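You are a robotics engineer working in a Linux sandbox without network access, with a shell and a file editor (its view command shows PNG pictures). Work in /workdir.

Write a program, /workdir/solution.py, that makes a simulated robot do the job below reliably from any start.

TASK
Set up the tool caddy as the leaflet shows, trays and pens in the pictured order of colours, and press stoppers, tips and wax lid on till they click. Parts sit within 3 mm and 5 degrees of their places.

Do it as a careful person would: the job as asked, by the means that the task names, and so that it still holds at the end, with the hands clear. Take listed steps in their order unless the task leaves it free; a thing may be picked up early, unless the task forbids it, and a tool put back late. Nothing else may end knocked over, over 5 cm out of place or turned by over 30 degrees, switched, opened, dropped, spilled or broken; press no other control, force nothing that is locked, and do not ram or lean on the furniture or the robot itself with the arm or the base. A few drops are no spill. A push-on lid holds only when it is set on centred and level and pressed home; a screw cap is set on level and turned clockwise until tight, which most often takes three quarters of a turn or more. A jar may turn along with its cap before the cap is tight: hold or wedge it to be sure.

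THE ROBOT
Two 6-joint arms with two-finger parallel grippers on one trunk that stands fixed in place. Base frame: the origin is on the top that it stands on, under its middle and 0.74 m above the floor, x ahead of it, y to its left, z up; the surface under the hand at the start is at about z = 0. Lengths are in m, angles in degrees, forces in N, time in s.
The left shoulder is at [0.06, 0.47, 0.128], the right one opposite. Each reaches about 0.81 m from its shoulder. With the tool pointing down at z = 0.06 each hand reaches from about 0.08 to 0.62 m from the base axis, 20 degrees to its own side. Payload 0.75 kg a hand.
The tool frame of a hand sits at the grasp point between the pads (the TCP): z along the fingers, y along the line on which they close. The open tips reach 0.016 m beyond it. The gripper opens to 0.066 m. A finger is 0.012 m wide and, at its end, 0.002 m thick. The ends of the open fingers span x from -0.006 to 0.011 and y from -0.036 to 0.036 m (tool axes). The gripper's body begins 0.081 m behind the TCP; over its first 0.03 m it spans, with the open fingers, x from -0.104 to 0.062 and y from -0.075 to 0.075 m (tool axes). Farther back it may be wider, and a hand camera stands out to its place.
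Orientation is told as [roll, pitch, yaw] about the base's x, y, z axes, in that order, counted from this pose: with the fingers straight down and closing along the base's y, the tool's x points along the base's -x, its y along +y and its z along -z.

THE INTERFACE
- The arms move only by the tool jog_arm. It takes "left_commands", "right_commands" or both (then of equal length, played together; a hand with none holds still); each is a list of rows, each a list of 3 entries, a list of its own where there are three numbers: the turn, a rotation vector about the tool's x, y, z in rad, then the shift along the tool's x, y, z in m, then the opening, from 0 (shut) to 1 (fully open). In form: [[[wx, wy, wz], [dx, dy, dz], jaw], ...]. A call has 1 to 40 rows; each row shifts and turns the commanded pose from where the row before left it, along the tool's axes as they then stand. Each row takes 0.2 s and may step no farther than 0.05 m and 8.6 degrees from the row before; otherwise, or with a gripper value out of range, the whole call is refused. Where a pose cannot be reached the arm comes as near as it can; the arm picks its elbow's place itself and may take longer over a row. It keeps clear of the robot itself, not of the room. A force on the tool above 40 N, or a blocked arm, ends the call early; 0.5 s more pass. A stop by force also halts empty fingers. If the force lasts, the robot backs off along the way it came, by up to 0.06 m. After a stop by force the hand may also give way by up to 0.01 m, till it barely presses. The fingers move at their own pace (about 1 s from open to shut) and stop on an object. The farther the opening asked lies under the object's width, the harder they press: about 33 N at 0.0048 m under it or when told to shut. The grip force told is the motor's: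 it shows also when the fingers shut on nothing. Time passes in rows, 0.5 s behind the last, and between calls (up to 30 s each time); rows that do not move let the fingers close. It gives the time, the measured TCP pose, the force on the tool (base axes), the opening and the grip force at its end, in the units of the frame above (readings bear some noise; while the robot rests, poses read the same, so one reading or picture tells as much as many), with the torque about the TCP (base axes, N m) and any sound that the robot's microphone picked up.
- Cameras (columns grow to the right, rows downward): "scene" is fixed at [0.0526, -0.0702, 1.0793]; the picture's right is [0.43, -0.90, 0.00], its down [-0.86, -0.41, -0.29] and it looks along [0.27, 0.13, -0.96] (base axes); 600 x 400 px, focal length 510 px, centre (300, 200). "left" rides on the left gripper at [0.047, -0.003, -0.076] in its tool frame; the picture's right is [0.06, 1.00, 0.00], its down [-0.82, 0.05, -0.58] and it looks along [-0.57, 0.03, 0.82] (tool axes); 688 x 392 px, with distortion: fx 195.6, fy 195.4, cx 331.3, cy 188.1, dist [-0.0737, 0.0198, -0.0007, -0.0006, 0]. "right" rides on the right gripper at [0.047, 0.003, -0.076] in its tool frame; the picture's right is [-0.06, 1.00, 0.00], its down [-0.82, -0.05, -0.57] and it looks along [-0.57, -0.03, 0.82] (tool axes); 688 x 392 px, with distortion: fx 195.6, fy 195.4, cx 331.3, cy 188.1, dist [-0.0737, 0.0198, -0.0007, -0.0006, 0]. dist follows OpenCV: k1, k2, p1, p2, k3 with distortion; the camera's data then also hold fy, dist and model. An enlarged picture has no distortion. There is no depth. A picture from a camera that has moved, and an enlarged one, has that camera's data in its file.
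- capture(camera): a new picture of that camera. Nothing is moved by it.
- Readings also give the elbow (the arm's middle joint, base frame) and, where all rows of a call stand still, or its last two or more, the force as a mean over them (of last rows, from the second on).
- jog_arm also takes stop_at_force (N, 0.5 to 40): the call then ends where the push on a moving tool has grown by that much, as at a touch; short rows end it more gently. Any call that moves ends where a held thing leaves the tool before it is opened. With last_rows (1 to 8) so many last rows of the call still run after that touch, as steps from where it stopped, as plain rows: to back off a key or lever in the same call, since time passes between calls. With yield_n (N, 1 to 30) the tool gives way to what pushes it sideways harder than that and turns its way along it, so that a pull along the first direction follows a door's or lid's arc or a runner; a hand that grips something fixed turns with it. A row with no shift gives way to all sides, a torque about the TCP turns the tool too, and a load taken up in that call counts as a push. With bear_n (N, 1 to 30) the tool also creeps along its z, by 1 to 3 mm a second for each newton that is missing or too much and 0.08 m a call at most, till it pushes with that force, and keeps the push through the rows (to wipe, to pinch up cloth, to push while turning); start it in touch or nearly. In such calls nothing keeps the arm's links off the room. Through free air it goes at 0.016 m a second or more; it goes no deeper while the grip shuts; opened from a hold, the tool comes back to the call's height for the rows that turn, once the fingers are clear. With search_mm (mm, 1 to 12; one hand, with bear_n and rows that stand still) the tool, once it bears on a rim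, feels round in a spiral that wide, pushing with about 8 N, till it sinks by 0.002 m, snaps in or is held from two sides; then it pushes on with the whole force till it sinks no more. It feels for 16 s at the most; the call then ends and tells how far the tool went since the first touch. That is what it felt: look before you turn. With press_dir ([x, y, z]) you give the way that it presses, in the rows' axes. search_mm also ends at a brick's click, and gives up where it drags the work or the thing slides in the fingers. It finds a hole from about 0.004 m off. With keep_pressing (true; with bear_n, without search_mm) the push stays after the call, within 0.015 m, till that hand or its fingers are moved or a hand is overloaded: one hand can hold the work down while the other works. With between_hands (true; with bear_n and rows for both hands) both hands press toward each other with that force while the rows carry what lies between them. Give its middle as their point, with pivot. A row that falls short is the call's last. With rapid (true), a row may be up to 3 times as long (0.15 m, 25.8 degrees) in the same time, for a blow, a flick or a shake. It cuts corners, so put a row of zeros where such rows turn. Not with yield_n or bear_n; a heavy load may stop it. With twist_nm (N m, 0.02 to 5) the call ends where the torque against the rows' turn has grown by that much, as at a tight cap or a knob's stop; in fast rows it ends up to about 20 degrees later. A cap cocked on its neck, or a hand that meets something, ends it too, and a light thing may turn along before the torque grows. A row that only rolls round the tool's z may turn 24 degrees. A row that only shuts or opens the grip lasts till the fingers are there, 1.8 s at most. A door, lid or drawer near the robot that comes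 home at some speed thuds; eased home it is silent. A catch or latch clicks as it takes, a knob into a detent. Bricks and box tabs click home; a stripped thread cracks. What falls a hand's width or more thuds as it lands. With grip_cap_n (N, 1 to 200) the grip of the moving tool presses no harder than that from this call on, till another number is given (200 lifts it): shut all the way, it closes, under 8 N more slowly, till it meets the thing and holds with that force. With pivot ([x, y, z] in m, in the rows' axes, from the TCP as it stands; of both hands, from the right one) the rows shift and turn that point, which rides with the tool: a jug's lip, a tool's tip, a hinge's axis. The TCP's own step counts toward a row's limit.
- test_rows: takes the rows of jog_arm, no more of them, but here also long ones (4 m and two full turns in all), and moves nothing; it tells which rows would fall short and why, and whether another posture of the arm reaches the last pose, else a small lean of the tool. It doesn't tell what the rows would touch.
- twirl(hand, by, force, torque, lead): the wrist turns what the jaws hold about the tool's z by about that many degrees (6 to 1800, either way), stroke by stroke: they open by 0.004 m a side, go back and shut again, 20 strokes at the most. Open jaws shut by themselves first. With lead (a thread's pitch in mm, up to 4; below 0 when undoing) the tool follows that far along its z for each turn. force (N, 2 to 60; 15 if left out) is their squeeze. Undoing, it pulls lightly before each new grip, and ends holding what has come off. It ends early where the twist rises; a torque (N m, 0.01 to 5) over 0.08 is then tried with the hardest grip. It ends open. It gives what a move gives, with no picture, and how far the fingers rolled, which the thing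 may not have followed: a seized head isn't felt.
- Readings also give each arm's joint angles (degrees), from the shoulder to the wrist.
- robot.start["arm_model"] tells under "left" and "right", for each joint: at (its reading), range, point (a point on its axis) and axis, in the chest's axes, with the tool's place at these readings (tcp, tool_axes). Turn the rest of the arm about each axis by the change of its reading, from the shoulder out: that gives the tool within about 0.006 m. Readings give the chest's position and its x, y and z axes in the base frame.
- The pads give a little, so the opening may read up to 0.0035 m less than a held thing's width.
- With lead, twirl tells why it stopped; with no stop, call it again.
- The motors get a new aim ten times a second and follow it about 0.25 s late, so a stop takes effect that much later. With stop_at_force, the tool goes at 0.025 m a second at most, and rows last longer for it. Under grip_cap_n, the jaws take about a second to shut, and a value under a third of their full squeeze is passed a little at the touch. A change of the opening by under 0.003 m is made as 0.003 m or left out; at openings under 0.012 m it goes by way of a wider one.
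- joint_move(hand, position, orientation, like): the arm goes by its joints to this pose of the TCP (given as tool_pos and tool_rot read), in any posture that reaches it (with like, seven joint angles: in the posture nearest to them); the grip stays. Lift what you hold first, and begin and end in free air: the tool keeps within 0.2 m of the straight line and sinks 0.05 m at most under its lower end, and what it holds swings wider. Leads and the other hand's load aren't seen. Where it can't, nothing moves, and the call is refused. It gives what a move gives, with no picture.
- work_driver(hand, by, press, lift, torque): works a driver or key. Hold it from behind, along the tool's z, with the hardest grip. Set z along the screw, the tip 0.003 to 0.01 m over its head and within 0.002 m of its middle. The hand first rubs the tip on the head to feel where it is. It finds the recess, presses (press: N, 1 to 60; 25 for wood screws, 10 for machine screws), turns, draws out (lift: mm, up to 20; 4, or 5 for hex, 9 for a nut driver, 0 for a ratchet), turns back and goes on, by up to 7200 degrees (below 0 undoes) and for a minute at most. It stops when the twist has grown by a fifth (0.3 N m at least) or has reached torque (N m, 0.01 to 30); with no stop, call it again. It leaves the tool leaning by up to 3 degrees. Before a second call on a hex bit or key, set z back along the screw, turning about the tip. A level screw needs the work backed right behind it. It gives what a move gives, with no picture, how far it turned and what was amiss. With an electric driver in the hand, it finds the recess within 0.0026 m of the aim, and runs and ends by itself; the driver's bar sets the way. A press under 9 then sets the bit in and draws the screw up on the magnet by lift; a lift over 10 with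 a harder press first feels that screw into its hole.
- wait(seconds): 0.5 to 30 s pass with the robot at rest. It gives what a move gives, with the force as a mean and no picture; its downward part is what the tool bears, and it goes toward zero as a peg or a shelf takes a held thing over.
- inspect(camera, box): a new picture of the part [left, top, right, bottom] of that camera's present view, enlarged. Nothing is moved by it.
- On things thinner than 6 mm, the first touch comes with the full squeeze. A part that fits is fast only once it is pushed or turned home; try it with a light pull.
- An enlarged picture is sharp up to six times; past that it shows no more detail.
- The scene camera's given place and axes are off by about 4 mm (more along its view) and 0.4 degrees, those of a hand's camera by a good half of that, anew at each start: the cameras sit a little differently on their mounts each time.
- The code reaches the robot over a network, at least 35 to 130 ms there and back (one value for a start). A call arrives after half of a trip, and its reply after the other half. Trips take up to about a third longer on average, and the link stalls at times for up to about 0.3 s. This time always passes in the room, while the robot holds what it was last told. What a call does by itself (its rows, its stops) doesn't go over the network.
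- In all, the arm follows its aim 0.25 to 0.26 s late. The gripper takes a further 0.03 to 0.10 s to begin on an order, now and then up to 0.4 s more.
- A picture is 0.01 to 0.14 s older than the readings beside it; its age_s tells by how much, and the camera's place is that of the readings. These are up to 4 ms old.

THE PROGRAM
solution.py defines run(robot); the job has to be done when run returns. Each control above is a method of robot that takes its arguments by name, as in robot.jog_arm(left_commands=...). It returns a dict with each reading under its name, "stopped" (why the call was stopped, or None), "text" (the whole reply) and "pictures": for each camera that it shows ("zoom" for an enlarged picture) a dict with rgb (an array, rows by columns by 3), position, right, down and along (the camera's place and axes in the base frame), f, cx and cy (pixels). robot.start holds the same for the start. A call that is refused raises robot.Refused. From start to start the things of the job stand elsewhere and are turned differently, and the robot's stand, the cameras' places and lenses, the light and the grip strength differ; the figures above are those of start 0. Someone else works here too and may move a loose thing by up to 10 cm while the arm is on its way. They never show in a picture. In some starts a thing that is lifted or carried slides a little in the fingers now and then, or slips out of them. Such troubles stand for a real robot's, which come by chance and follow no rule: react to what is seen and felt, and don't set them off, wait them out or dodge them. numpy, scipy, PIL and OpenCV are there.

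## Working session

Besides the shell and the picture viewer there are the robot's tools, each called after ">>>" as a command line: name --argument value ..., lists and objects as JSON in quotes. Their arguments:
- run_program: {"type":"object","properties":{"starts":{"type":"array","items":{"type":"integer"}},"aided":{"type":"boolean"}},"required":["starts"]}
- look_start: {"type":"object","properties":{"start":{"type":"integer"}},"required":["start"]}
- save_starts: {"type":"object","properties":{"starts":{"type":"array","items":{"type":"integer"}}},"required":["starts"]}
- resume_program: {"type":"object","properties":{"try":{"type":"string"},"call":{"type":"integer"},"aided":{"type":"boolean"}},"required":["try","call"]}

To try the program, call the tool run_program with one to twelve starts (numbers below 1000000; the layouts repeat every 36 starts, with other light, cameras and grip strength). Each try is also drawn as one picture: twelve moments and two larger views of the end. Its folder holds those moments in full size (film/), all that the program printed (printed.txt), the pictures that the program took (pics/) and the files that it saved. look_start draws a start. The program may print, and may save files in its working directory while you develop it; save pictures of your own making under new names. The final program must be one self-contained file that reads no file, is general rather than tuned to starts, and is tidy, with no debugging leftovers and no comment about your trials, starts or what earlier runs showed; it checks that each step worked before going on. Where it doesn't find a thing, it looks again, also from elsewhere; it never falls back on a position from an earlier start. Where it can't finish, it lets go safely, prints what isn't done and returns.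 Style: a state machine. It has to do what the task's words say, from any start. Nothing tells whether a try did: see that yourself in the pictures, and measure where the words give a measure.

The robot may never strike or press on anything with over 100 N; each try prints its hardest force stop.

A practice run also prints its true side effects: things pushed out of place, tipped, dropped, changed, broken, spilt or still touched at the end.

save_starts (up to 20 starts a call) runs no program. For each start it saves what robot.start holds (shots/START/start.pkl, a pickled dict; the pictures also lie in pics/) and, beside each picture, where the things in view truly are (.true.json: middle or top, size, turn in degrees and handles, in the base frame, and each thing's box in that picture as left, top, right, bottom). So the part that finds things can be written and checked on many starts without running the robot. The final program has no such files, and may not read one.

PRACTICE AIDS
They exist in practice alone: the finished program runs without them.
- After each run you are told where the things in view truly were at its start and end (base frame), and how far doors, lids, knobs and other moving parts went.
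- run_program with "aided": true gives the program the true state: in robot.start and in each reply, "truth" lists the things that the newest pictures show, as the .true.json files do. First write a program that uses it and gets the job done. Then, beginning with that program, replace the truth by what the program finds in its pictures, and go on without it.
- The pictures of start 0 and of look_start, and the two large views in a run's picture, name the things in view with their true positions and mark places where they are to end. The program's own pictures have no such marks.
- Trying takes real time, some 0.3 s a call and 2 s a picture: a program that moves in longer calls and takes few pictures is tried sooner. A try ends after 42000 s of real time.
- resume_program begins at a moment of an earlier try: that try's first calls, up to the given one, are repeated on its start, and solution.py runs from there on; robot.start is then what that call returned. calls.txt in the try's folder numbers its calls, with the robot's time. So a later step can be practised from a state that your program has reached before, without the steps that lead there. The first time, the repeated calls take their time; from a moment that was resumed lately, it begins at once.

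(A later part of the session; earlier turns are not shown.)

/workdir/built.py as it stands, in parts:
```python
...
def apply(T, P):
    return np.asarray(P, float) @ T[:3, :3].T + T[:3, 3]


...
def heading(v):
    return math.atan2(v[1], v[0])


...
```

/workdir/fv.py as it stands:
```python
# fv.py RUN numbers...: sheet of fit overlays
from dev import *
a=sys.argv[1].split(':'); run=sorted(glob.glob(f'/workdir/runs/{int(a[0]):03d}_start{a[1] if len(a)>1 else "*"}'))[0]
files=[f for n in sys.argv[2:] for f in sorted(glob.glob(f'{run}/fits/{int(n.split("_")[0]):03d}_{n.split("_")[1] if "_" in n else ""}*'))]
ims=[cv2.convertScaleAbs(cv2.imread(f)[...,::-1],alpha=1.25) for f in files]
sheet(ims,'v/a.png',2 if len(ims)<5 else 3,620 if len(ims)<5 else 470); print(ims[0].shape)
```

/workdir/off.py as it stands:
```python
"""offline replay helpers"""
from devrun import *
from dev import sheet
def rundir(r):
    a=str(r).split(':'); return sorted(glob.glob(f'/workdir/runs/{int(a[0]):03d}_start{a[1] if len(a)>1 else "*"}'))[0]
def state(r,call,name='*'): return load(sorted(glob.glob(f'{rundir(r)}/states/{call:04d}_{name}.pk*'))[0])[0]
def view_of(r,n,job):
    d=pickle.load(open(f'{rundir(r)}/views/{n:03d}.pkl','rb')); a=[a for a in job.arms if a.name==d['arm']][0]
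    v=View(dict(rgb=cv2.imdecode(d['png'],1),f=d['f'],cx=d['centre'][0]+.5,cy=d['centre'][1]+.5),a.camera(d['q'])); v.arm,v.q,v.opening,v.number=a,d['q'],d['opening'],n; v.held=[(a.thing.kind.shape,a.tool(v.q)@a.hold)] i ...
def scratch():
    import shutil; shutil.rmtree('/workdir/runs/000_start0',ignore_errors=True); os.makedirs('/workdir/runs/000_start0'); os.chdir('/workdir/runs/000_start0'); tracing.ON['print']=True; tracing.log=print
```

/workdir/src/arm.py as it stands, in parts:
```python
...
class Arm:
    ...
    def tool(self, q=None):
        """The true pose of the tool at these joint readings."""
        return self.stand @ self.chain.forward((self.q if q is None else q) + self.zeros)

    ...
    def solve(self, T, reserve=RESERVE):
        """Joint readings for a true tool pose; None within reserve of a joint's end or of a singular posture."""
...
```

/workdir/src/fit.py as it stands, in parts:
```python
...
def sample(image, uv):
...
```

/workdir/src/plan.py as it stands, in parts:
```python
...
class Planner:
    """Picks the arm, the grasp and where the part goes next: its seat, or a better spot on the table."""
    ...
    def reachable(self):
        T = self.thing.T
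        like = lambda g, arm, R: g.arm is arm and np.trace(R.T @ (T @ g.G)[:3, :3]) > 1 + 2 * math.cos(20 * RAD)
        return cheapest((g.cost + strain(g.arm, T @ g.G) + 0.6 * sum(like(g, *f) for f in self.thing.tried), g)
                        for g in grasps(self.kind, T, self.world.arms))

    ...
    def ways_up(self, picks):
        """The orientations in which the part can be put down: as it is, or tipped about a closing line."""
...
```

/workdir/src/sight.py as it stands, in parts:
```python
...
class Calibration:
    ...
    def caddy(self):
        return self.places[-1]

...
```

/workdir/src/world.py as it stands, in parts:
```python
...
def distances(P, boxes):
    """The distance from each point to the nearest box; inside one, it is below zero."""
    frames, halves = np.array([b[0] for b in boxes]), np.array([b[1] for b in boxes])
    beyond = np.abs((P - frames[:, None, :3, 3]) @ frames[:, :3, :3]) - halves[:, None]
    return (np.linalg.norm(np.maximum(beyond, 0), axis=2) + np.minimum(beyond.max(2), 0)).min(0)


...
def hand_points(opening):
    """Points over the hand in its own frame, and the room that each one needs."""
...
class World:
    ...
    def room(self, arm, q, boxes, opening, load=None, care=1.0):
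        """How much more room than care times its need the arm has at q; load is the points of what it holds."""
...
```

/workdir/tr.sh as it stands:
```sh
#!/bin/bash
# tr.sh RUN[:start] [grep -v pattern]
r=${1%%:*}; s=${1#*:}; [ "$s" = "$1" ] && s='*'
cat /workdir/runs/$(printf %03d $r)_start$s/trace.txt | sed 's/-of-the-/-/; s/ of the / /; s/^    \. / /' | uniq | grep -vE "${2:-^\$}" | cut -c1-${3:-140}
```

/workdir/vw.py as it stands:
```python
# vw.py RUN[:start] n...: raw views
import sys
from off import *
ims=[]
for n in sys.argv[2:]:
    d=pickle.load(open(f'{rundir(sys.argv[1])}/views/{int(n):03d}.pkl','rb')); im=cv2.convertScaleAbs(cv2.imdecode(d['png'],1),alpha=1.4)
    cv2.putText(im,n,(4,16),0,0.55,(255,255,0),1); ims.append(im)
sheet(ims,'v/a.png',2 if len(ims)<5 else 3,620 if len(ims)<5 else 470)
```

>>> run_program --starts '[108,109,122,129]'

```text
start 108: the program ran to its end; ended at 1580 s after 1039 calls; force stops 0; side effects: none; picture: runs/037_start108/film.png
truly, at the start (base frame, m): tool caddy middle [0.334, 0.006, 0.017], turned -91.0 degrees; spouted tray middle [0.258, 0.269, 0.009], turned 154.0 degrees; spouted tray middle [0.12, 0.113, 0.009], turned -9.0 degrees; spouted tray middle [0.379, 0.41, 0.009], turned 52.0 degrees; spouted tray middle [0.469, 0.205, 0.009], turned 5.0 degrees; resin pen middle [0.252, -0.351, 0.019], turned -80.0 degrees; resin pen middle [0.236, -0.255, 0.019], turned -80.0 degrees; resin pen middle [0.244, -0.304, 0.019], turned -80.0 degrees; wax pot middle [0.193, -0.163, 0.011], turned 42.0 degrees; spout stopper middle [0.385, 0.303, 0.005], turned 79.0 degrees; spout stopper middle [0.155, 0.299, 0.005], turned -133.0 degrees; spout stopper middle [0.546, 0.283, 0.005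], turned -39.0 degrees; spout stopper middle [0.395, 0.175, 0.005], turned 30.0 degrees; placer tip middle [0.362, -0.171, 0.007], turned 131.0 degrees; placer tip middle [0.355, -0.292, 0.007], turned -114.0 degrees; placer tip middle [0.359, -0.443, 0.007], turned 107.0 degrees
truly, at the end (base frame, m): tool caddy middle [0.334, 0.006, 0.017], turned -91.0 degrees; spouted tray middle [0.311, 0.102, 0.021], turned -92.0 degrees; spouted tray middle [0.31, 0.039, 0.021], turned -92.0 degrees; spouted tray middle [0.308, -0.026, 0.021], turned -91.0 degrees; spouted tray middle [0.307, -0.09, 0.021], turned -91.0 degrees; resin pen middle [0.395, 0.1, 0.068], turned -24.0 degrees; resin pen middle [0.393, 0.041, 0.068], turned 97.0 degrees; resin pen middle [0.392, -0.02, 0.068], turned 109.0 degrees; wax pot middle [0.39, -0.092, 0.023], turned 25.0 degrees; spout stopper middle [0.344, -0.091, 0.029], turned -91.0 degrees; spout stopper middle [0.348, 0.101, 0.029], turned 88.0 degrees; spout stopper middle [0.345, -0.027, 0.029], turned 89.0 degrees; spout stopper middle [0.376, 0.183, 0.005], turned 94.0 degrees; placer tip middle [0.392, -0.02, 0.129], turned -92.0 degrees; placer tip middle [0.393, 0.041, 0.129], turned -91.0 degrees; placer tip middle [0.395, 0.1, 0.129], turned 90.0 degrees
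white tray: injected slip
stopper of the white tray: injected slip
stopper of the white tray: it was not where it was thought to be
stopper of the white tray: it was not where it was thought to be
stopper of the white tray: it was not where it was thought to be
stopper of the white tray: it was not where it was thought to be
stopper of the white tray: it was not where it was thought to be
stopper of the white tray: it was not where it was thought to be
stopper of the white tray: it was not where it was thought to be
stopper of the blue tray: injected slip
purple pen: injected slip
tip of the purple pen: injected slip
tip of the teal pen: it was not where it was thought to be
tip of the teal pen: injected slip
Not done: stopper of the white tray

start 109: the program ran to its end; ended at 128 s after 72 calls; force stops 0; side effects: none; picture: runs/037_start109/film.png
truly, at the start (base frame, m): tool caddy middle [0.377, -0.056, 0.017], turned -99.0 degrees; spouted tray middle [0.231, 0.185, 0.009], turned -145.0 degrees; spouted tray middle [0.161, 0.319, 0.009], turned -149.0 degrees; spouted tray middle [0.38, 0.291, 0.009], turned 156.0 degrees; spouted tray middle [0.146, -0.026, 0.009], turned 82.0 degrees; resin pen middle [0.222, -0.356, 0.019], turned -52.0 degrees; resin pen middle [0.161, -0.28, 0.019], turned -52.0 degrees; resin pen middle [0.192, -0.319, 0.019], turned -52.0 degrees; wax pot middle [0.129, -0.106, 0.011], turned 152.0 degrees; spout stopper middle [0.446, 0.366, 0.005], turned -164.0 degrees; spout stopper middle [0.417, 0.209, 0.005], turned 31.0 degrees; spout stopper middle [0.31, 0.244, 0.005], turned 169.0 degrees; spout stopper middle [0.356, 0.144, 0.005], turned 145.0 degrees; placer tip middle [0.21, -0.108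, 0.007], turned -48.0 degrees; placer tip middle [0.372, -0.427, 0.007], turned -1.0 degrees; placer tip middle [0.349, -0.294, 0.007], turned -134.0 degrees
truly, at the end (base frame, m): tool caddy middle [0.377, -0.056, 0.017], turned -99.0 degrees; spouted tray middle [0.231, 0.185, 0.009], turned -145.0 degrees; spouted tray middle [0.161, 0.319, 0.009], turned -149.0 degrees; spouted tray middle [0.38, 0.291, 0.009], turned 156.0 degrees; spouted tray middle [0.146, -0.026, 0.009], turned 82.0 degrees; resin pen middle [0.222, -0.356, 0.019], turned -52.0 degrees; resin pen middle [0.161, -0.28, 0.019], turned -52.0 degrees; resin pen middle [0.192, -0.319, 0.019], turned -52.0 degrees; wax pot middle [0.129, -0.106, 0.011], turned 152.0 degrees; spout stopper middle [0.446, 0.366, 0.005], turned -164.0 degrees; spout stopper middle [0.417, 0.209, 0.005], turned 31.0 degrees; spout stopper middle [0.31, 0.244, 0.005], turned 169.0 degrees; spout stopper middle [0.356, 0.144, 0.005], turned 145.0 degrees; placer tip middle [0.21, -0.108, 0.007], turned -48.0 degrees; placer tip middle [0.372, -0.427, 0.007], turned -1.0 degrees; placer tip middle [0.349, -0.294, 0.007], turned -134.0 degrees
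Not done: green tray, white tray, pink tray, blue tray, stopper of the green tray, stopper of the white tray, stopper of the pink tray, stopper of the blue tray, wax pot, lid of the wax pot, purple pen, orange pen, teal pen, tip of the purple pen, tip of the orange pen, tip of the teal pen

start 122: the program ran to its end; ended at 1066 s after 697 calls; force stops 0; side effects: none; picture: runs/037_start122/film.png
truly, at the start (base frame, m): tool caddy middle [0.28, 0.03, 0.017], turned -90.0 degrees; spouted tray middle [0.446, 0.479, 0.009], turned 100.0 degrees; spouted tray middle [0.419, 0.348, 0.009], turned -31.0 degrees; spouted tray middle [0.269, 0.468, 0.009], turned -99.0 degrees; spouted tray middle [0.203, 0.231, 0.009], turned -64.0 degrees; resin pen middle [0.257, -0.319, 0.019], turned -90.0 degrees; resin pen middle [0.257, -0.221, 0.019], turned -90.0 degrees; resin pen middle [0.257, -0.271, 0.019], turned -90.0 degrees; wax pot middle [0.084, 0.011, 0.011], turned -96.0 degrees; spout stopper middle [0.4, 0.187, 0.005], turned -7.0 degrees; spout stopper middle [0.282, 0.389, 0.005], turned 46.0 degrees; spout stopper middle [0.31, 0.202, 0.005], turned -162.0 degrees; spout stopper middle [0.391, -0.007, 0.005], turned 106.0 degrees; placer tip middle [0.286, -0.156, 0.007], turned -152.0 degrees; placer tip middle [0.285, -0.402, 0.007], turned -110.0 degrees; placer tip middle [0.085, -0.24, 0.007], turned 62.0 degrees
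truly, at the end (base frame, m): tool caddy middle [0.28, 0.03, 0.017], turned -90.0 degrees; spouted tray middle [0.254, 0.126, 0.021], turned -90.0 degrees; spouted tray middle [0.254, 0.062, 0.021], turned -90.0 degrees; spouted tray middle [0.254, -0.002, 0.021], turned -90.0 degrees; spouted tray middle [0.255, -0.066, 0.021], turned -90.0 degrees; resin pen middle [0.44, -0.151, 0.007], turned 31.0 degrees; resin pen middle [0.338, 0.066, 0.068], turned 81.0 degrees; resin pen middle [0.338, 0.006, 0.068], turned 65.0 degrees; wax pot middle [0.338, -0.065, 0.023], turned 131.0 degrees; spout stopper middle [0.291, -0.002, 0.029], turned 90.0 degrees; spout stopper middle [0.291, 0.062, 0.029], turned 90.0 degrees; spout stopper middle [0.292, -0.066, 0.029], turned 90.0 degrees; spout stopper middle [0.291, 0.126, 0.029], turned 90.0 degrees; placer tip middle [0.338, 0.006, 0.129], turned -90.0 degrees; placer tip middle [0.285, -0.402, 0.007], turned -110.0 degrees; placer tip middle [0.338, 0.066, 0.129], turned 91.0 degrees
green tray: injected slip
white tray: injected slip
pink tray: injected slip
stopper of the green tray: it has moved
stopper of the white tray: injected slip
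purple pen: injected slip
purple pen: it was not where it was thought to be
purple pen: it was not where it was thought to be
purple pen: no grasp takes it to its place
purple pen: no grasp takes it to its place
purple pen: no grasp takes it to its place
purple pen: no grasp takes it to its place
purple pen: no grasp takes it to its place
Not done: purple pen, tip of the purple pen

start 129: the program ran to its end; ended at 1474 s after 905 calls; force stops 0; side effects: none; picture: runs/037_start129/film.png
truly, at the start (base frame, m): tool caddy middle [0.234, -0.029, 0.017], turned -89.0 degrees; spouted tray middle [0.236, 0.231, 0.009], turned -101.0 degrees; spouted tray middle [0.389, 0.176, 0.009], turned 72.0 degrees; spouted tray middle [0.285, 0.347, 0.009], turned -55.0 degrees; spouted tray middle [0.082, 0.153, 0.009], turned -175.0 degrees; resin pen middle [0.287, -0.411, 0.019], turned -96.0 degrees; resin pen middle [0.298, -0.314, 0.019], turned -96.0 degrees; resin pen middle [0.292, -0.363, 0.019], turned -96.0 degrees; wax pot middle [0.369, -0.172, 0.011], turned -140.0 degrees; spout stopper middle [0.37, 0.338, 0.005], turned 74.0 degrees; spout stopper middle [0.392, 0.285, 0.005], turned -36.0 degrees; spout stopper middle [0.54, 0.334, 0.005], turned -60.0 degrees; spout stopper middle [0.507, 0.252, 0.005], turned -87.0 degrees; placer tip middle [0.306, -0.207, 0.007], turned 156.0 degrees; placer tip middle [0.399, -0.314, 0.007], turned 131.0 degrees; placer tip middle [0.157, -0.238, 0.007], turned 105.0 degrees
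truly, at the end (base frame, m): tool caddy middle [0.234, -0.029, 0.017], turned -89.0 degrees; spouted tray middle [0.206, 0.066, 0.021], turned -89.0 degrees; spouted tray middle [0.207, 0.002, 0.021], turned -88.0 degrees; spouted tray middle [0.209, -0.061, 0.021], turned -89.0 degrees; spouted tray middle [0.211, -0.125, 0.021], turned -88.0 degrees; resin pen middle [0.29, 0.068, 0.068], turned 77.0 degrees; resin pen middle [0.291, 0.009, 0.068], turned -43.0 degrees; resin pen middle [0.292, -0.052, 0.068], turned -167.0 degrees; wax pot middle [0.294, -0.123, 0.023], turned -65.0 degrees; spout stopper middle [0.248, -0.124, 0.029], turned 91.0 degrees; spout stopper middle [0.244, 0.003, 0.029], turned -88.0 degrees; spout stopper middle [0.243, 0.067, 0.029], turned 91.0 degrees; spout stopper middle [0.246, -0.06, 0.029], turned 91.0 degrees; placer tip middle [0.292, -0.052, 0.129], turned 90.0 degrees; placer tip middle [0.291, 0.009, 0.129], turned -89.0 degrees; placer tip middle [0.29, 0.068, 0.13], turned -90.0 degrees
green tray: it has moved
pink tray: injected slip
stopper of the green tray: injected slip
stopper of the green tray: moving it doesn't bring it nearer to its place
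orange pen: injected slip
teal pen: injected slip
tip of the purple pen: injected slip
tip of the teal pen: injected slip
tip of the teal pen: moving it doesn't bring it nearer to its place
The caddy is set up.
```

```bash
cd /workdir; tail -22 runs/037_start109/trace.txt | cut -c1-200; echo ======; ./tr.sh 37:108 "settle|miss" 170 | sed -n '/INJECTED drop of stopper white/,+50p'
```

```text
    fits = [f for v, mask in zip(views, masks) if things for f in sightings(v, kind, colour, mask, rests)]
                                                                  ~~~~~~~~~^^^^^^^^^^^^^^^^^^^^^^^^^^^^^^
  File "/workdir/src/sight.py", line 396, in sightings
    fits = [(fit_resting(view, kind, T, 0.003, mask), share, usual)
             ~~~~~~~~~~~^^^^^^^^^^^^^^^^^^^^^^^^^^^^
  File "/workdir/src/sight.py", line 333, in fit_resting
    fit = best_fit([fit, fit_pose([view], kind.group, fit.T, prior, 0.001, blockers, [mask], 0.004)])
                         ~~~~~~~~^^^^^^^^^^^^^^^^^^^^^^^^^^^^^^^^^^^^^^^^^^^^^^^^^^^^^^^^^^^^^^^^^^
  File "/workdir/src/fit.py", line 320, in fit_pose
    traces = visible()
  File "/workdir/src/fit.py", line 304, in visible
    found = [Trace(v, T, group, blockers, m) for v, m in zip(views, masks)]
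             ~~~~~^^^^^^^^^^^^^^^^^^^^^^^^^^
  File "/workdir/src/fit.py", line 203, in __init__
    keep &= sample(mask, uv) == 0
            ~~~~~~^^^^^^^^^^
  File "/workdir/src/fit.py", line 56, in sample
    out = cv2.remap(image, grid.reshape(rows, 1024, 2), None, cv2.INTER_LINEAR,
                    borderMode=cv2.BORDER_REPLICATE)
cv2.error: OpenCV(4.12.0) /io/opencv/modules/imgproc/src/imgwarp.cpp:1703: error: (-215:Assertion failed) !_map1.empty() in function 'remap'


======
    INJECTED drop of stopper white tray at [391. 224.  67.] row 9 of 18
    SETBACK stopper white tray injected slip at send:145 < follow:165 < reach:171 < travel:176 < carry:171 call 258
[258 t=424 cpu=42] recover 
[261 t=427 cpu=42] choose 
[261 t=427 cpu=42] locate stopper white tray
 examine stopper white tray 90 1.11/0.00
 examine stopper white tray 91 1.99/0.00 1.16/0.00
 fit 091_examine-stopper-white-tray 0.89 [1.6 -58.1 0.2][-2.9 1.2 104.2]
 examine stopper white tray 92 1.79/0.03 1.67/0.04
 fit 092_examine-stopper-white-tray 0.68 [0.6 -0.1 1.0][2.8 3.3 1.0]
 examine stopper white tray 93 1.67/0.04 1.47/0.04
 fit 093_examine-stopper-white-tray 0.55 [1.6 -3.1 -0.0][2.1 -0.6 9.4]
 examine stopper white tray 94 1.63/0.01 1.35/0.06
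 fit 094_examine-stopper-white-tray 0.53 [-3.2 7.9 -0.9][-4.2 -1.3 -22.3]
 examine stopper white tray 95 1.77/0.01 1.60/0.14
 fit 095_examine-stopper-white-tray 0.67 [28.2 1.8 1.7][1.9 1.4 -170.5]
[273 t=447 cpu=44] search 
 fit 096_find-caddy 0.92 [-0.8 -0.0 0.1][-0.2 0.0 -0.1]
 found stopper yellow 1.63 [423.3 171.0 5.3]
    SETBACK stopper white tray it was not where it was thought to be at search:93 call 293
[293 t=475 cpu=45] recover 
[293 t=475 cpu=45] choose 
[293 t=475 cpu=45] locate stopper white tray
 examine stopper white tray 109 1.73/0.01 1.56/0.00
 fit 109_examine-stopper-white-tray 0.61 [1.3 4.7 0.1][0.5 -0.7 -9.3]
 examine stopper white tray 110 1.81/0.03 1.62/0.03
 fit 110_examine-stopper-white-tray 0.71 [-1.7 2.8 0.9][-2.9 1.1 -9.3]
 examine stopper white tray 111 1.72/0.02 1.62/0.05
 fit 111_examine-stopper-white-tray 0.66 [-1.0 2.4 -0.4][1.0 -1.1 -5.6]
 examine stopper white tray 112 1.70/0.02 1.42/0.09
 fit 112_examine-stopper-white-tray 0.59 [-0.5 3.4 -0.0][-4.6 -1.3 -9.6]
 examine stopper white tray 113 1.72/0.00 1.62/0.25
 fit 113_examine-stopper-white-tray 0.69 [1.0 -4.5 0.2][6.1 -0.5 11.4]
 examine stopper white tray 114 1.65/0.02 1.45/0.01
 fit 114_examine-stopper-white-tray 0.59 [-0.9 1.5 1.3][-4.7 1.6 -4.9]
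[306 t=499 cpu=48] search 
 fit 115_find-caddy 0.94 [-0.5 -0.3 0.2][-0.4 0.2 0.1]
 found stopper yellow 1.58 [424.7 174.7 5.1]
    SETBACK stopper white tray it was not where it was thought to be at search:93 call 341
[341 t=532 cpu=49] recover 
[341 t=532 cpu=49] choose 
[341 t=532 cpu=49] locate stopper white tray
 examine stopper white tray 140 1.69/0.00 1.56/0.02
 fit 140_examine-stopper-white-tray 0.68 [26.7 5.6 0.3][0.5 1.1 177.4]
 examine stopper white tray 141 1.75/0.03 1.45/0.05
 fit 141_examine-stopper-white-tray 0.63 [0.3 -2.0 2.3][-2.3 -0.4 -10.6]
 examine stopper white tray 142 1.71/0.01 1.37/0.05
 fit 142_examine-stopper-white-tray 0.59 [-1.3 4.4 -0.4][6.6 1.7 26.9]
 examine stopper white tray 143 1.78/0.05 1.66/0.07
 fit 143_examine-stopper-white-tray 0.71 [-25.2 -9.2 -0.8][5.5 -4.2 168.9]
 examine stopper white tray 144 1.72/0.01 1.72/0.08
```

```bash
cd /workdir; python fv.py 37:108 91 92 93 109 110 113; ./tr.sh 37:122 "settle|miss" 170 | sed -n '/INJECTED drop of purple/,+45p'
```

```text
(389, 688, 3)
    INJECTED drop of purple pen at [ 273. -262.   99.] row 6 of 30
    SETBACK purple pen injected slip at send:145 < follow:165 < reach:171 < travel:176 < carry:171 call 488
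[488 t=768 cpu=55] recover 
[491 t=772 cpu=55] choose 
[491 t=772 cpu=55] locate purple pen
 examine purple pen 150 0.96/0.01
 examine purple pen 151 1.09/0.07
 examine purple pen 152 1.15/0.09
[497 t=780 cpu=56] search 
 fit 153_find-caddy 0.88 [-0.4 -0.6 -0.2][-0.3 -0.1 0.2]
    SETBACK purple pen it was not where it was thought to be at search:93 call 525
[525 t=812 cpu=57] recover 
[525 t=812 cpu=57] choose 
[525 t=812 cpu=57] locate purple pen
[525 t=812 cpu=57] search 
 fit 172_find-caddy 0.86 [-0.8 -0.0 0.0][-0.1 0.6 0.1]
 found pen purple 1.98 [441.5 -149.5 7.1]
    SETBACK purple pen it was not where it was thought to be at search:93 call 561
[561 t=849 cpu=59] recover 
[561 t=849 cpu=59] choose 
[561 t=849 cpu=59] locate purple pen
 examine purple pen 197 2.09/0.12 1.98/0.13
 fit 197_examine-purple-pen 0.98 [-0.1 -0.1 -0.3][0.2 0.1 -0.0]
[563 t=851 cpu=59] plan 
    SETBACK purple pen no grasp takes it to its place at choose:208 < plan:97 call 563
[563 t=851 cpu=62] recover 
[563 t=851 cpu=62] choose 
[563 t=851 cpu=62] locate purple pen
 examine purple pen 198 2.09/0.10 1.98/0.11
 fit 198_examine-purple-pen 0.98 [0.2 0.4 0.1][-0.1 -0.0 -0.0]
[565 t=856 cpu=63] plan 
    SETBACK purple pen no grasp takes it to its place at choose:208 < plan:97 call 565
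[565 t=856 cpu=66] recover 
[565 t=856 cpu=66] choose 
[565 t=856 cpu=66] locate purple pen
 examine purple pen 199 2.10/0.13 1.98/0.11
 fit 199_examine-purple-pen 0.98 [-0.3 0.0 -0.2][0.1 0.1 0.0]
[567 t=861 cpu=66] plan 
    SETBACK purple pen no grasp takes it to its place at choose:208 < plan:97 call 567
[567 t=861 cpu=69] recover 
[567 t=861 cpu=69] choose 
[567 t=861 cpu=69] locate purple pen
 examine purple pen 200 2.09/0.10 1.98/0.10
 fit 200_examine-purple-pen 0.98 [0.4 -0.1 0.1][-0.0 -0.0 0.0]
[569 t=866 cpu=70] plan 
    SETBACK purple pen no grasp takes it to its place at choose:208 < plan:97 call 569
```

View /workdir/v/a.png

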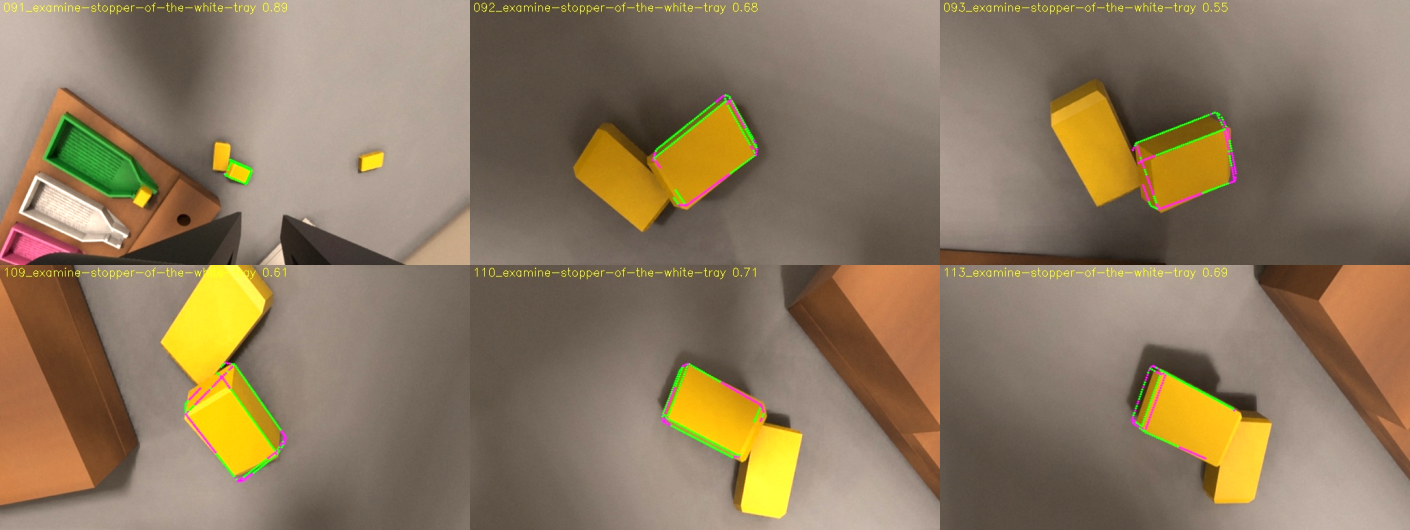

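```bash
cd /workdir; cat > t33.py <<'EOF'
from off import *
r,c=sys.argv[1],int(sys.argv[2])
job=state(r,c,'plan'); th=job.thing; P=Planner(job.world,th); print(r,th.middle*1000,heading(th.T[:3,2])/RAD, th.T[:3,2], job.world.caddy[:3,3], job.world.leaflet[:3,3])
picks=P.picks(); print('picks',len(picks),'reach',len(P.reachable()))
for cost,g in P.reachable()[:int(sys.argv[3])]:
    q=g.arm.solve(th.T@g.G); 
    boxes=P.now[g.arm]; Pn,need=hand_points(g.width+0.009); W=apply(g.arm.tool(q),Pn)
    d=[(distances(W,[b])-need).min() for b in boxes]
    cl=(np.hypot(sample(job.world.clutter,(W[:,:2]-MAP_LOW)/MAP_CELL),np.maximum(W[:,2]-0.12,0))-need).min()
    print(g.arm.name,round(cost,2),(th.T@g.G)[:3,2].round(2),round(job.world.room(g.arm,q,boxes,g.width+0.009)*1000,1),'box',np.argmin(d),boxes[np.argmin(d)][0][:3,3].round(2),round(min(d)*1000,1),'table',round((W[:,2]-need).min()*1000,1),'clutter',round(cl*1000,1))
for c,g in picks[:8]: print('pick',g.arm.name,round(c,2),(th.T@g.G)[:3,2].round(2),g.way,g.spare)
print([R[2].round(2) for R in P.ways_up(picks)])
EOF
python t33.py 37:122 563 8 | cut -c1-200; python vw.py 37:122 150 152 197; ./tr.sh 37:129 "settle|miss|fit [0-9]+_(lying|held|caddy)| examine " 150 | sed -n '/INJECTED drop of stopper green/,+42p'
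```

```text
37:122 [ 441.383  -149.6739    6.935 ] 120.85384855073268 [-0.5128  0.8585  0.0002] [0.2799 0.0322 0.    ] [0.4619 0.0625 0.004 ]
picks 0 reach 109
right 0.0 [ 0. -0. -1.] -29.4 box 16 [0.61 0.05 0.09] -29.4 table 4.6 clutter 239.5
right 0.0 [ 0. -0. -1.] -25.7 box 16 [0.61 0.05 0.09] -25.7 table 4.6 clutter 245.2
right 0.02 [ 0.07 -0.11 -0.99] -21.7 box 16 [0.61 0.05 0.09] -21.7 table 4.0 clutter 249.0
right 0.02 [-0.07  0.11 -0.99] -28.3 box 16 [0.61 0.05 0.09] -28.3 table 4.0 clutter 228.0
right 0.02 [-0.07  0.11 -0.99] -29.8 box 16 [0.61 0.05 0.09] -29.8 table 4.0 clutter 233.7
right 0.02 [ 0.07 -0.11 -0.99] -18.6 box 16 [0.61 0.05 0.09] -18.6 table 4.0 clutter 254.5
right 0.07 [ 0.13 -0.22 -0.97] -14.7 box 16 [0.61 0.05 0.09] -14.7 table 3.4 clutter 258.7
right 0.07 [-0.13  0.22 -0.97] -27.7 box 16 [0.61 0.05 0.09] -27.7 table 3.4 clutter 219.3
[array([-0.,  1., -0.])]
    INJECTED drop of stopper green tray at [352. 161.  48.] row 12 of 20
    SETBACK stopper green tray injected slip at send:145 < follow:165 < reach:171 < travel:176 < carry:171 call 230
[230 t=396 cpu=36] recover 
[233 t=399 cpu=36] choose 
[233 t=399 cpu=36] locate stopper green tray
 fit 082_examine-stopper-green-tray 0.92 [-63.8 -15.9 -5.1][-21.0 -116.0 116.6]
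 fit 083_examine-stopper-green-tray 0.97 [-0.2 -0.1 28.2][-61.4 -169.0 0.5]
 fit 084_examine-stopper-green-tray 0.94 [-0.3 -0.3 0.7][0.3 -0.1 0.1]
[241 t=414 cpu=37] plan 
 plan left False 16.20 [-0.0 0.0 -1.0] [-0.0 0.0 -1.0]
[241 t=414 cpu=44] pick 
 width 15.10 31.10
[248 t=431 cpu=45] set_down 
[254 t=440 cpu=45] choose 
[254 t=440 cpu=45] locate stopper green tray
 fit 088_examine-stopper-green-tray 0.94 [0.1 0.3 0.2][0.0 0.0 -0.4]
[256 t=441 cpu=45] plan 
 plan left False 16.20 [-0.0 -0.0 -1.0] [0.0 -0.0 -1.0]
[256 t=441 cpu=52] pick 
 width 15.10 30.90
[263 t=456 cpu=52] set_down 
[269 t=470 cpu=52] choose 
[269 t=470 cpu=52] locate stopper green tray
 fit 092_examine-stopper-green-tray 0.95 [0.1 -0.3 0.2][-0.0 -0.0 -179.9]
[271 t=472 cpu=53] plan 
 plan left False 16.20 [-0.0 -0.0 -1.0] [0.0 -0.0 -1.0]
[271 t=472 cpu=60] pick 
 width 15.10 31.00
[278 t=491 cpu=60] set_down 
[284 t=498 cpu=60] choose 
[284 t=498 cpu=60] locate stopper green tray
 fit 096_examine-stopper-green-tray 0.95 [0.4 -0.2 -0.1][-0.1 0.0 179.9]
[286 t=500 cpu=61] plan 
 plan left False 16.20 [-0.0 -0.0 -1.0] [-0.0 -0.0 -1.0]
[286 t=500 cpu=68] pick 
 width 15.10 31.00
[294 t=521 cpu=68] set_down 
[300 t=534 cpu=69] choose 
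[300 t=534 cpu=69] locate stopper green tray
 fit 100_examine-stopper-green-tray 0.97 [-0.2 0.0 0.1][-0.0 0.0 -0.3]
[302 t=536 cpu=69] plan 
 plan left False 10.00 [0.6 -0.0 -0.8] [-0.8 0.0 -0.6]
[302 t=536 cpu=73] pick 
```

View /workdir/v/a.png

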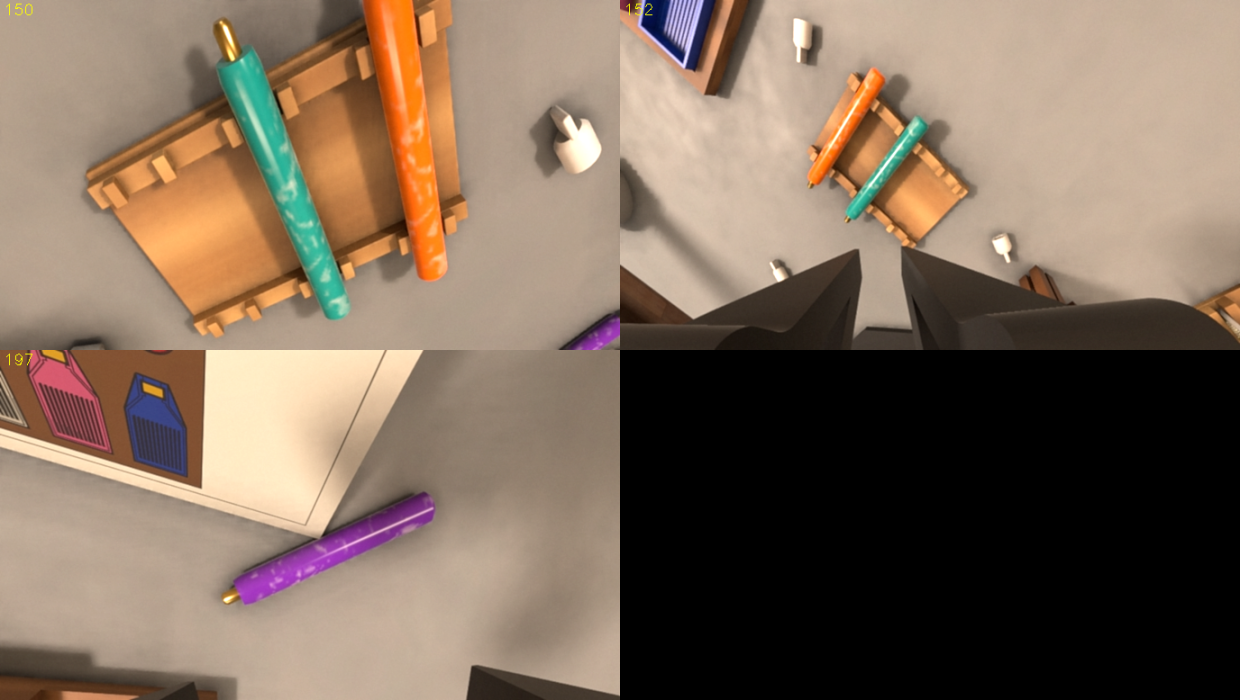

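```bash
cd /workdir && ls && wc -l src/*.py && cat conf.json && cat ed.py && grep -n "def sample" -A28 src/fit.py
```

```text
__pycache__
a.txt
b.txt
build.py
built.py
cal.pkl
cal2.pkl
cal3.pkl
chk.py
conf.json
dev.py
devrun.py
dg.py
e1.py
ed.py
exp1.py
fv.py
leaf.pkl
log6.pkl
log7.pkl
mont.py
off.py
pics
probe2.pkl
refine.py
replay.py
rs.py
runs
shapes_dev.py
shots
solution.py
src
src_bak1
start0
stub.py
t1.py
t10.py
t11.py
t12.py
t13.py
t14.py
t15.py
t16.py
t17.py
t18.py
t19.py
t2.py
t20.py
t21.py
t22.py
t23.py
t24.py
t25.py
t26.py
t27.py
t28.py
t29.py
t3.py
t30.py
t31.py
t32.py
t33.py
t34.py
t35.py
t36.py
t37.py
t4.py
t5.py
t6.py
t7.py
t8.py
t9.py
tr.sh
truthlist.py
v
vw.py
walls.pkl
   238 src/arm.py
   348 src/fit.py
   153 src/geom.py
   372 src/job.py
   293 src/look.py
   204 src/parts.py
   209 src/plan.py
   401 src/sight.py
    38 src/tracing.py
   282 src/world.py
  2538 total
{"drop":0.35,"halt":"max([t.setbacks for t in job.world.things]+[job.setbacks])>12"}
def sub(path,a,b,count=1):
    path='/workdir/'+path if '/' in path or path.startswith('dev') else '/workdir/src/'+path
    s=open(path).read(); assert a in s,(path,a[:60]); open(path,'w').write(s.replace(a,b,count))
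def between(path,a,b,new):
    """replace from the start of a up to (not including) b"""
    path='/workdir/src/'+path; s=open(path).read(); i=s.index(a); j=s.index(b,i) if b else len(s); open(path,'w').write(s[:i]+new+s[j:])
50:def sample(image, uv):
51-    uv = np.asarray(uv, np.float32)
52-    flat = uv.reshape(-1, 2)
53-    rows = -(-len(flat) // 1024)
54-    grid = np.zeros((rows * 1024, 2), np.float32)
55-    grid[:len(flat)] = flat
56-    out = cv2.remap(image, grid.reshape(rows, 1024, 2), None, cv2.INTER_LINEAR,
57-                    borderMode=cv2.BORDER_REPLICATE)
58-    return out.reshape((-1,) + image.shape[2:])[:len(flat)].reshape(uv.shape[:-1] + image.shape[2:])
59-
60-
61-class Shape:
62-    """A body as its edges (with both face normals) and its triangles."""
63-
64-    def __init__(self):
65-        self.edges = np.zeros((0, 4, 3))
66-        self.weight = np.zeros(0)
67-        self.outline_only = np.zeros(0, bool)
68-        self.triangles = np.zeros((0, 3, 3))
69-
70-    def loft(self, rings, weights=None, sides=1.0, curved=False, ends=(-Z, Z), caps=(True, True)):
71-        """Adds the surface through rings that run anticlockwise, seen from the last one."""
72-        rings = np.asarray(rings, float)
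73-        after = np.roll(rings, -1, 1)
74-        normals = np.cross(after[1:] - rings[:-1], rings[1:] - after[:-1])
75-        normals /= np.linalg.norm(normals, axis=2, keepdims=True) + 1e-15
76-        count = rings.shape[1]
77-        faces = np.concatenate([np.broadcast_to(ends[0], (1, count, 3)), normals,
78-                                np.broadcast_to(ends[1], (1, count, 3))])
```

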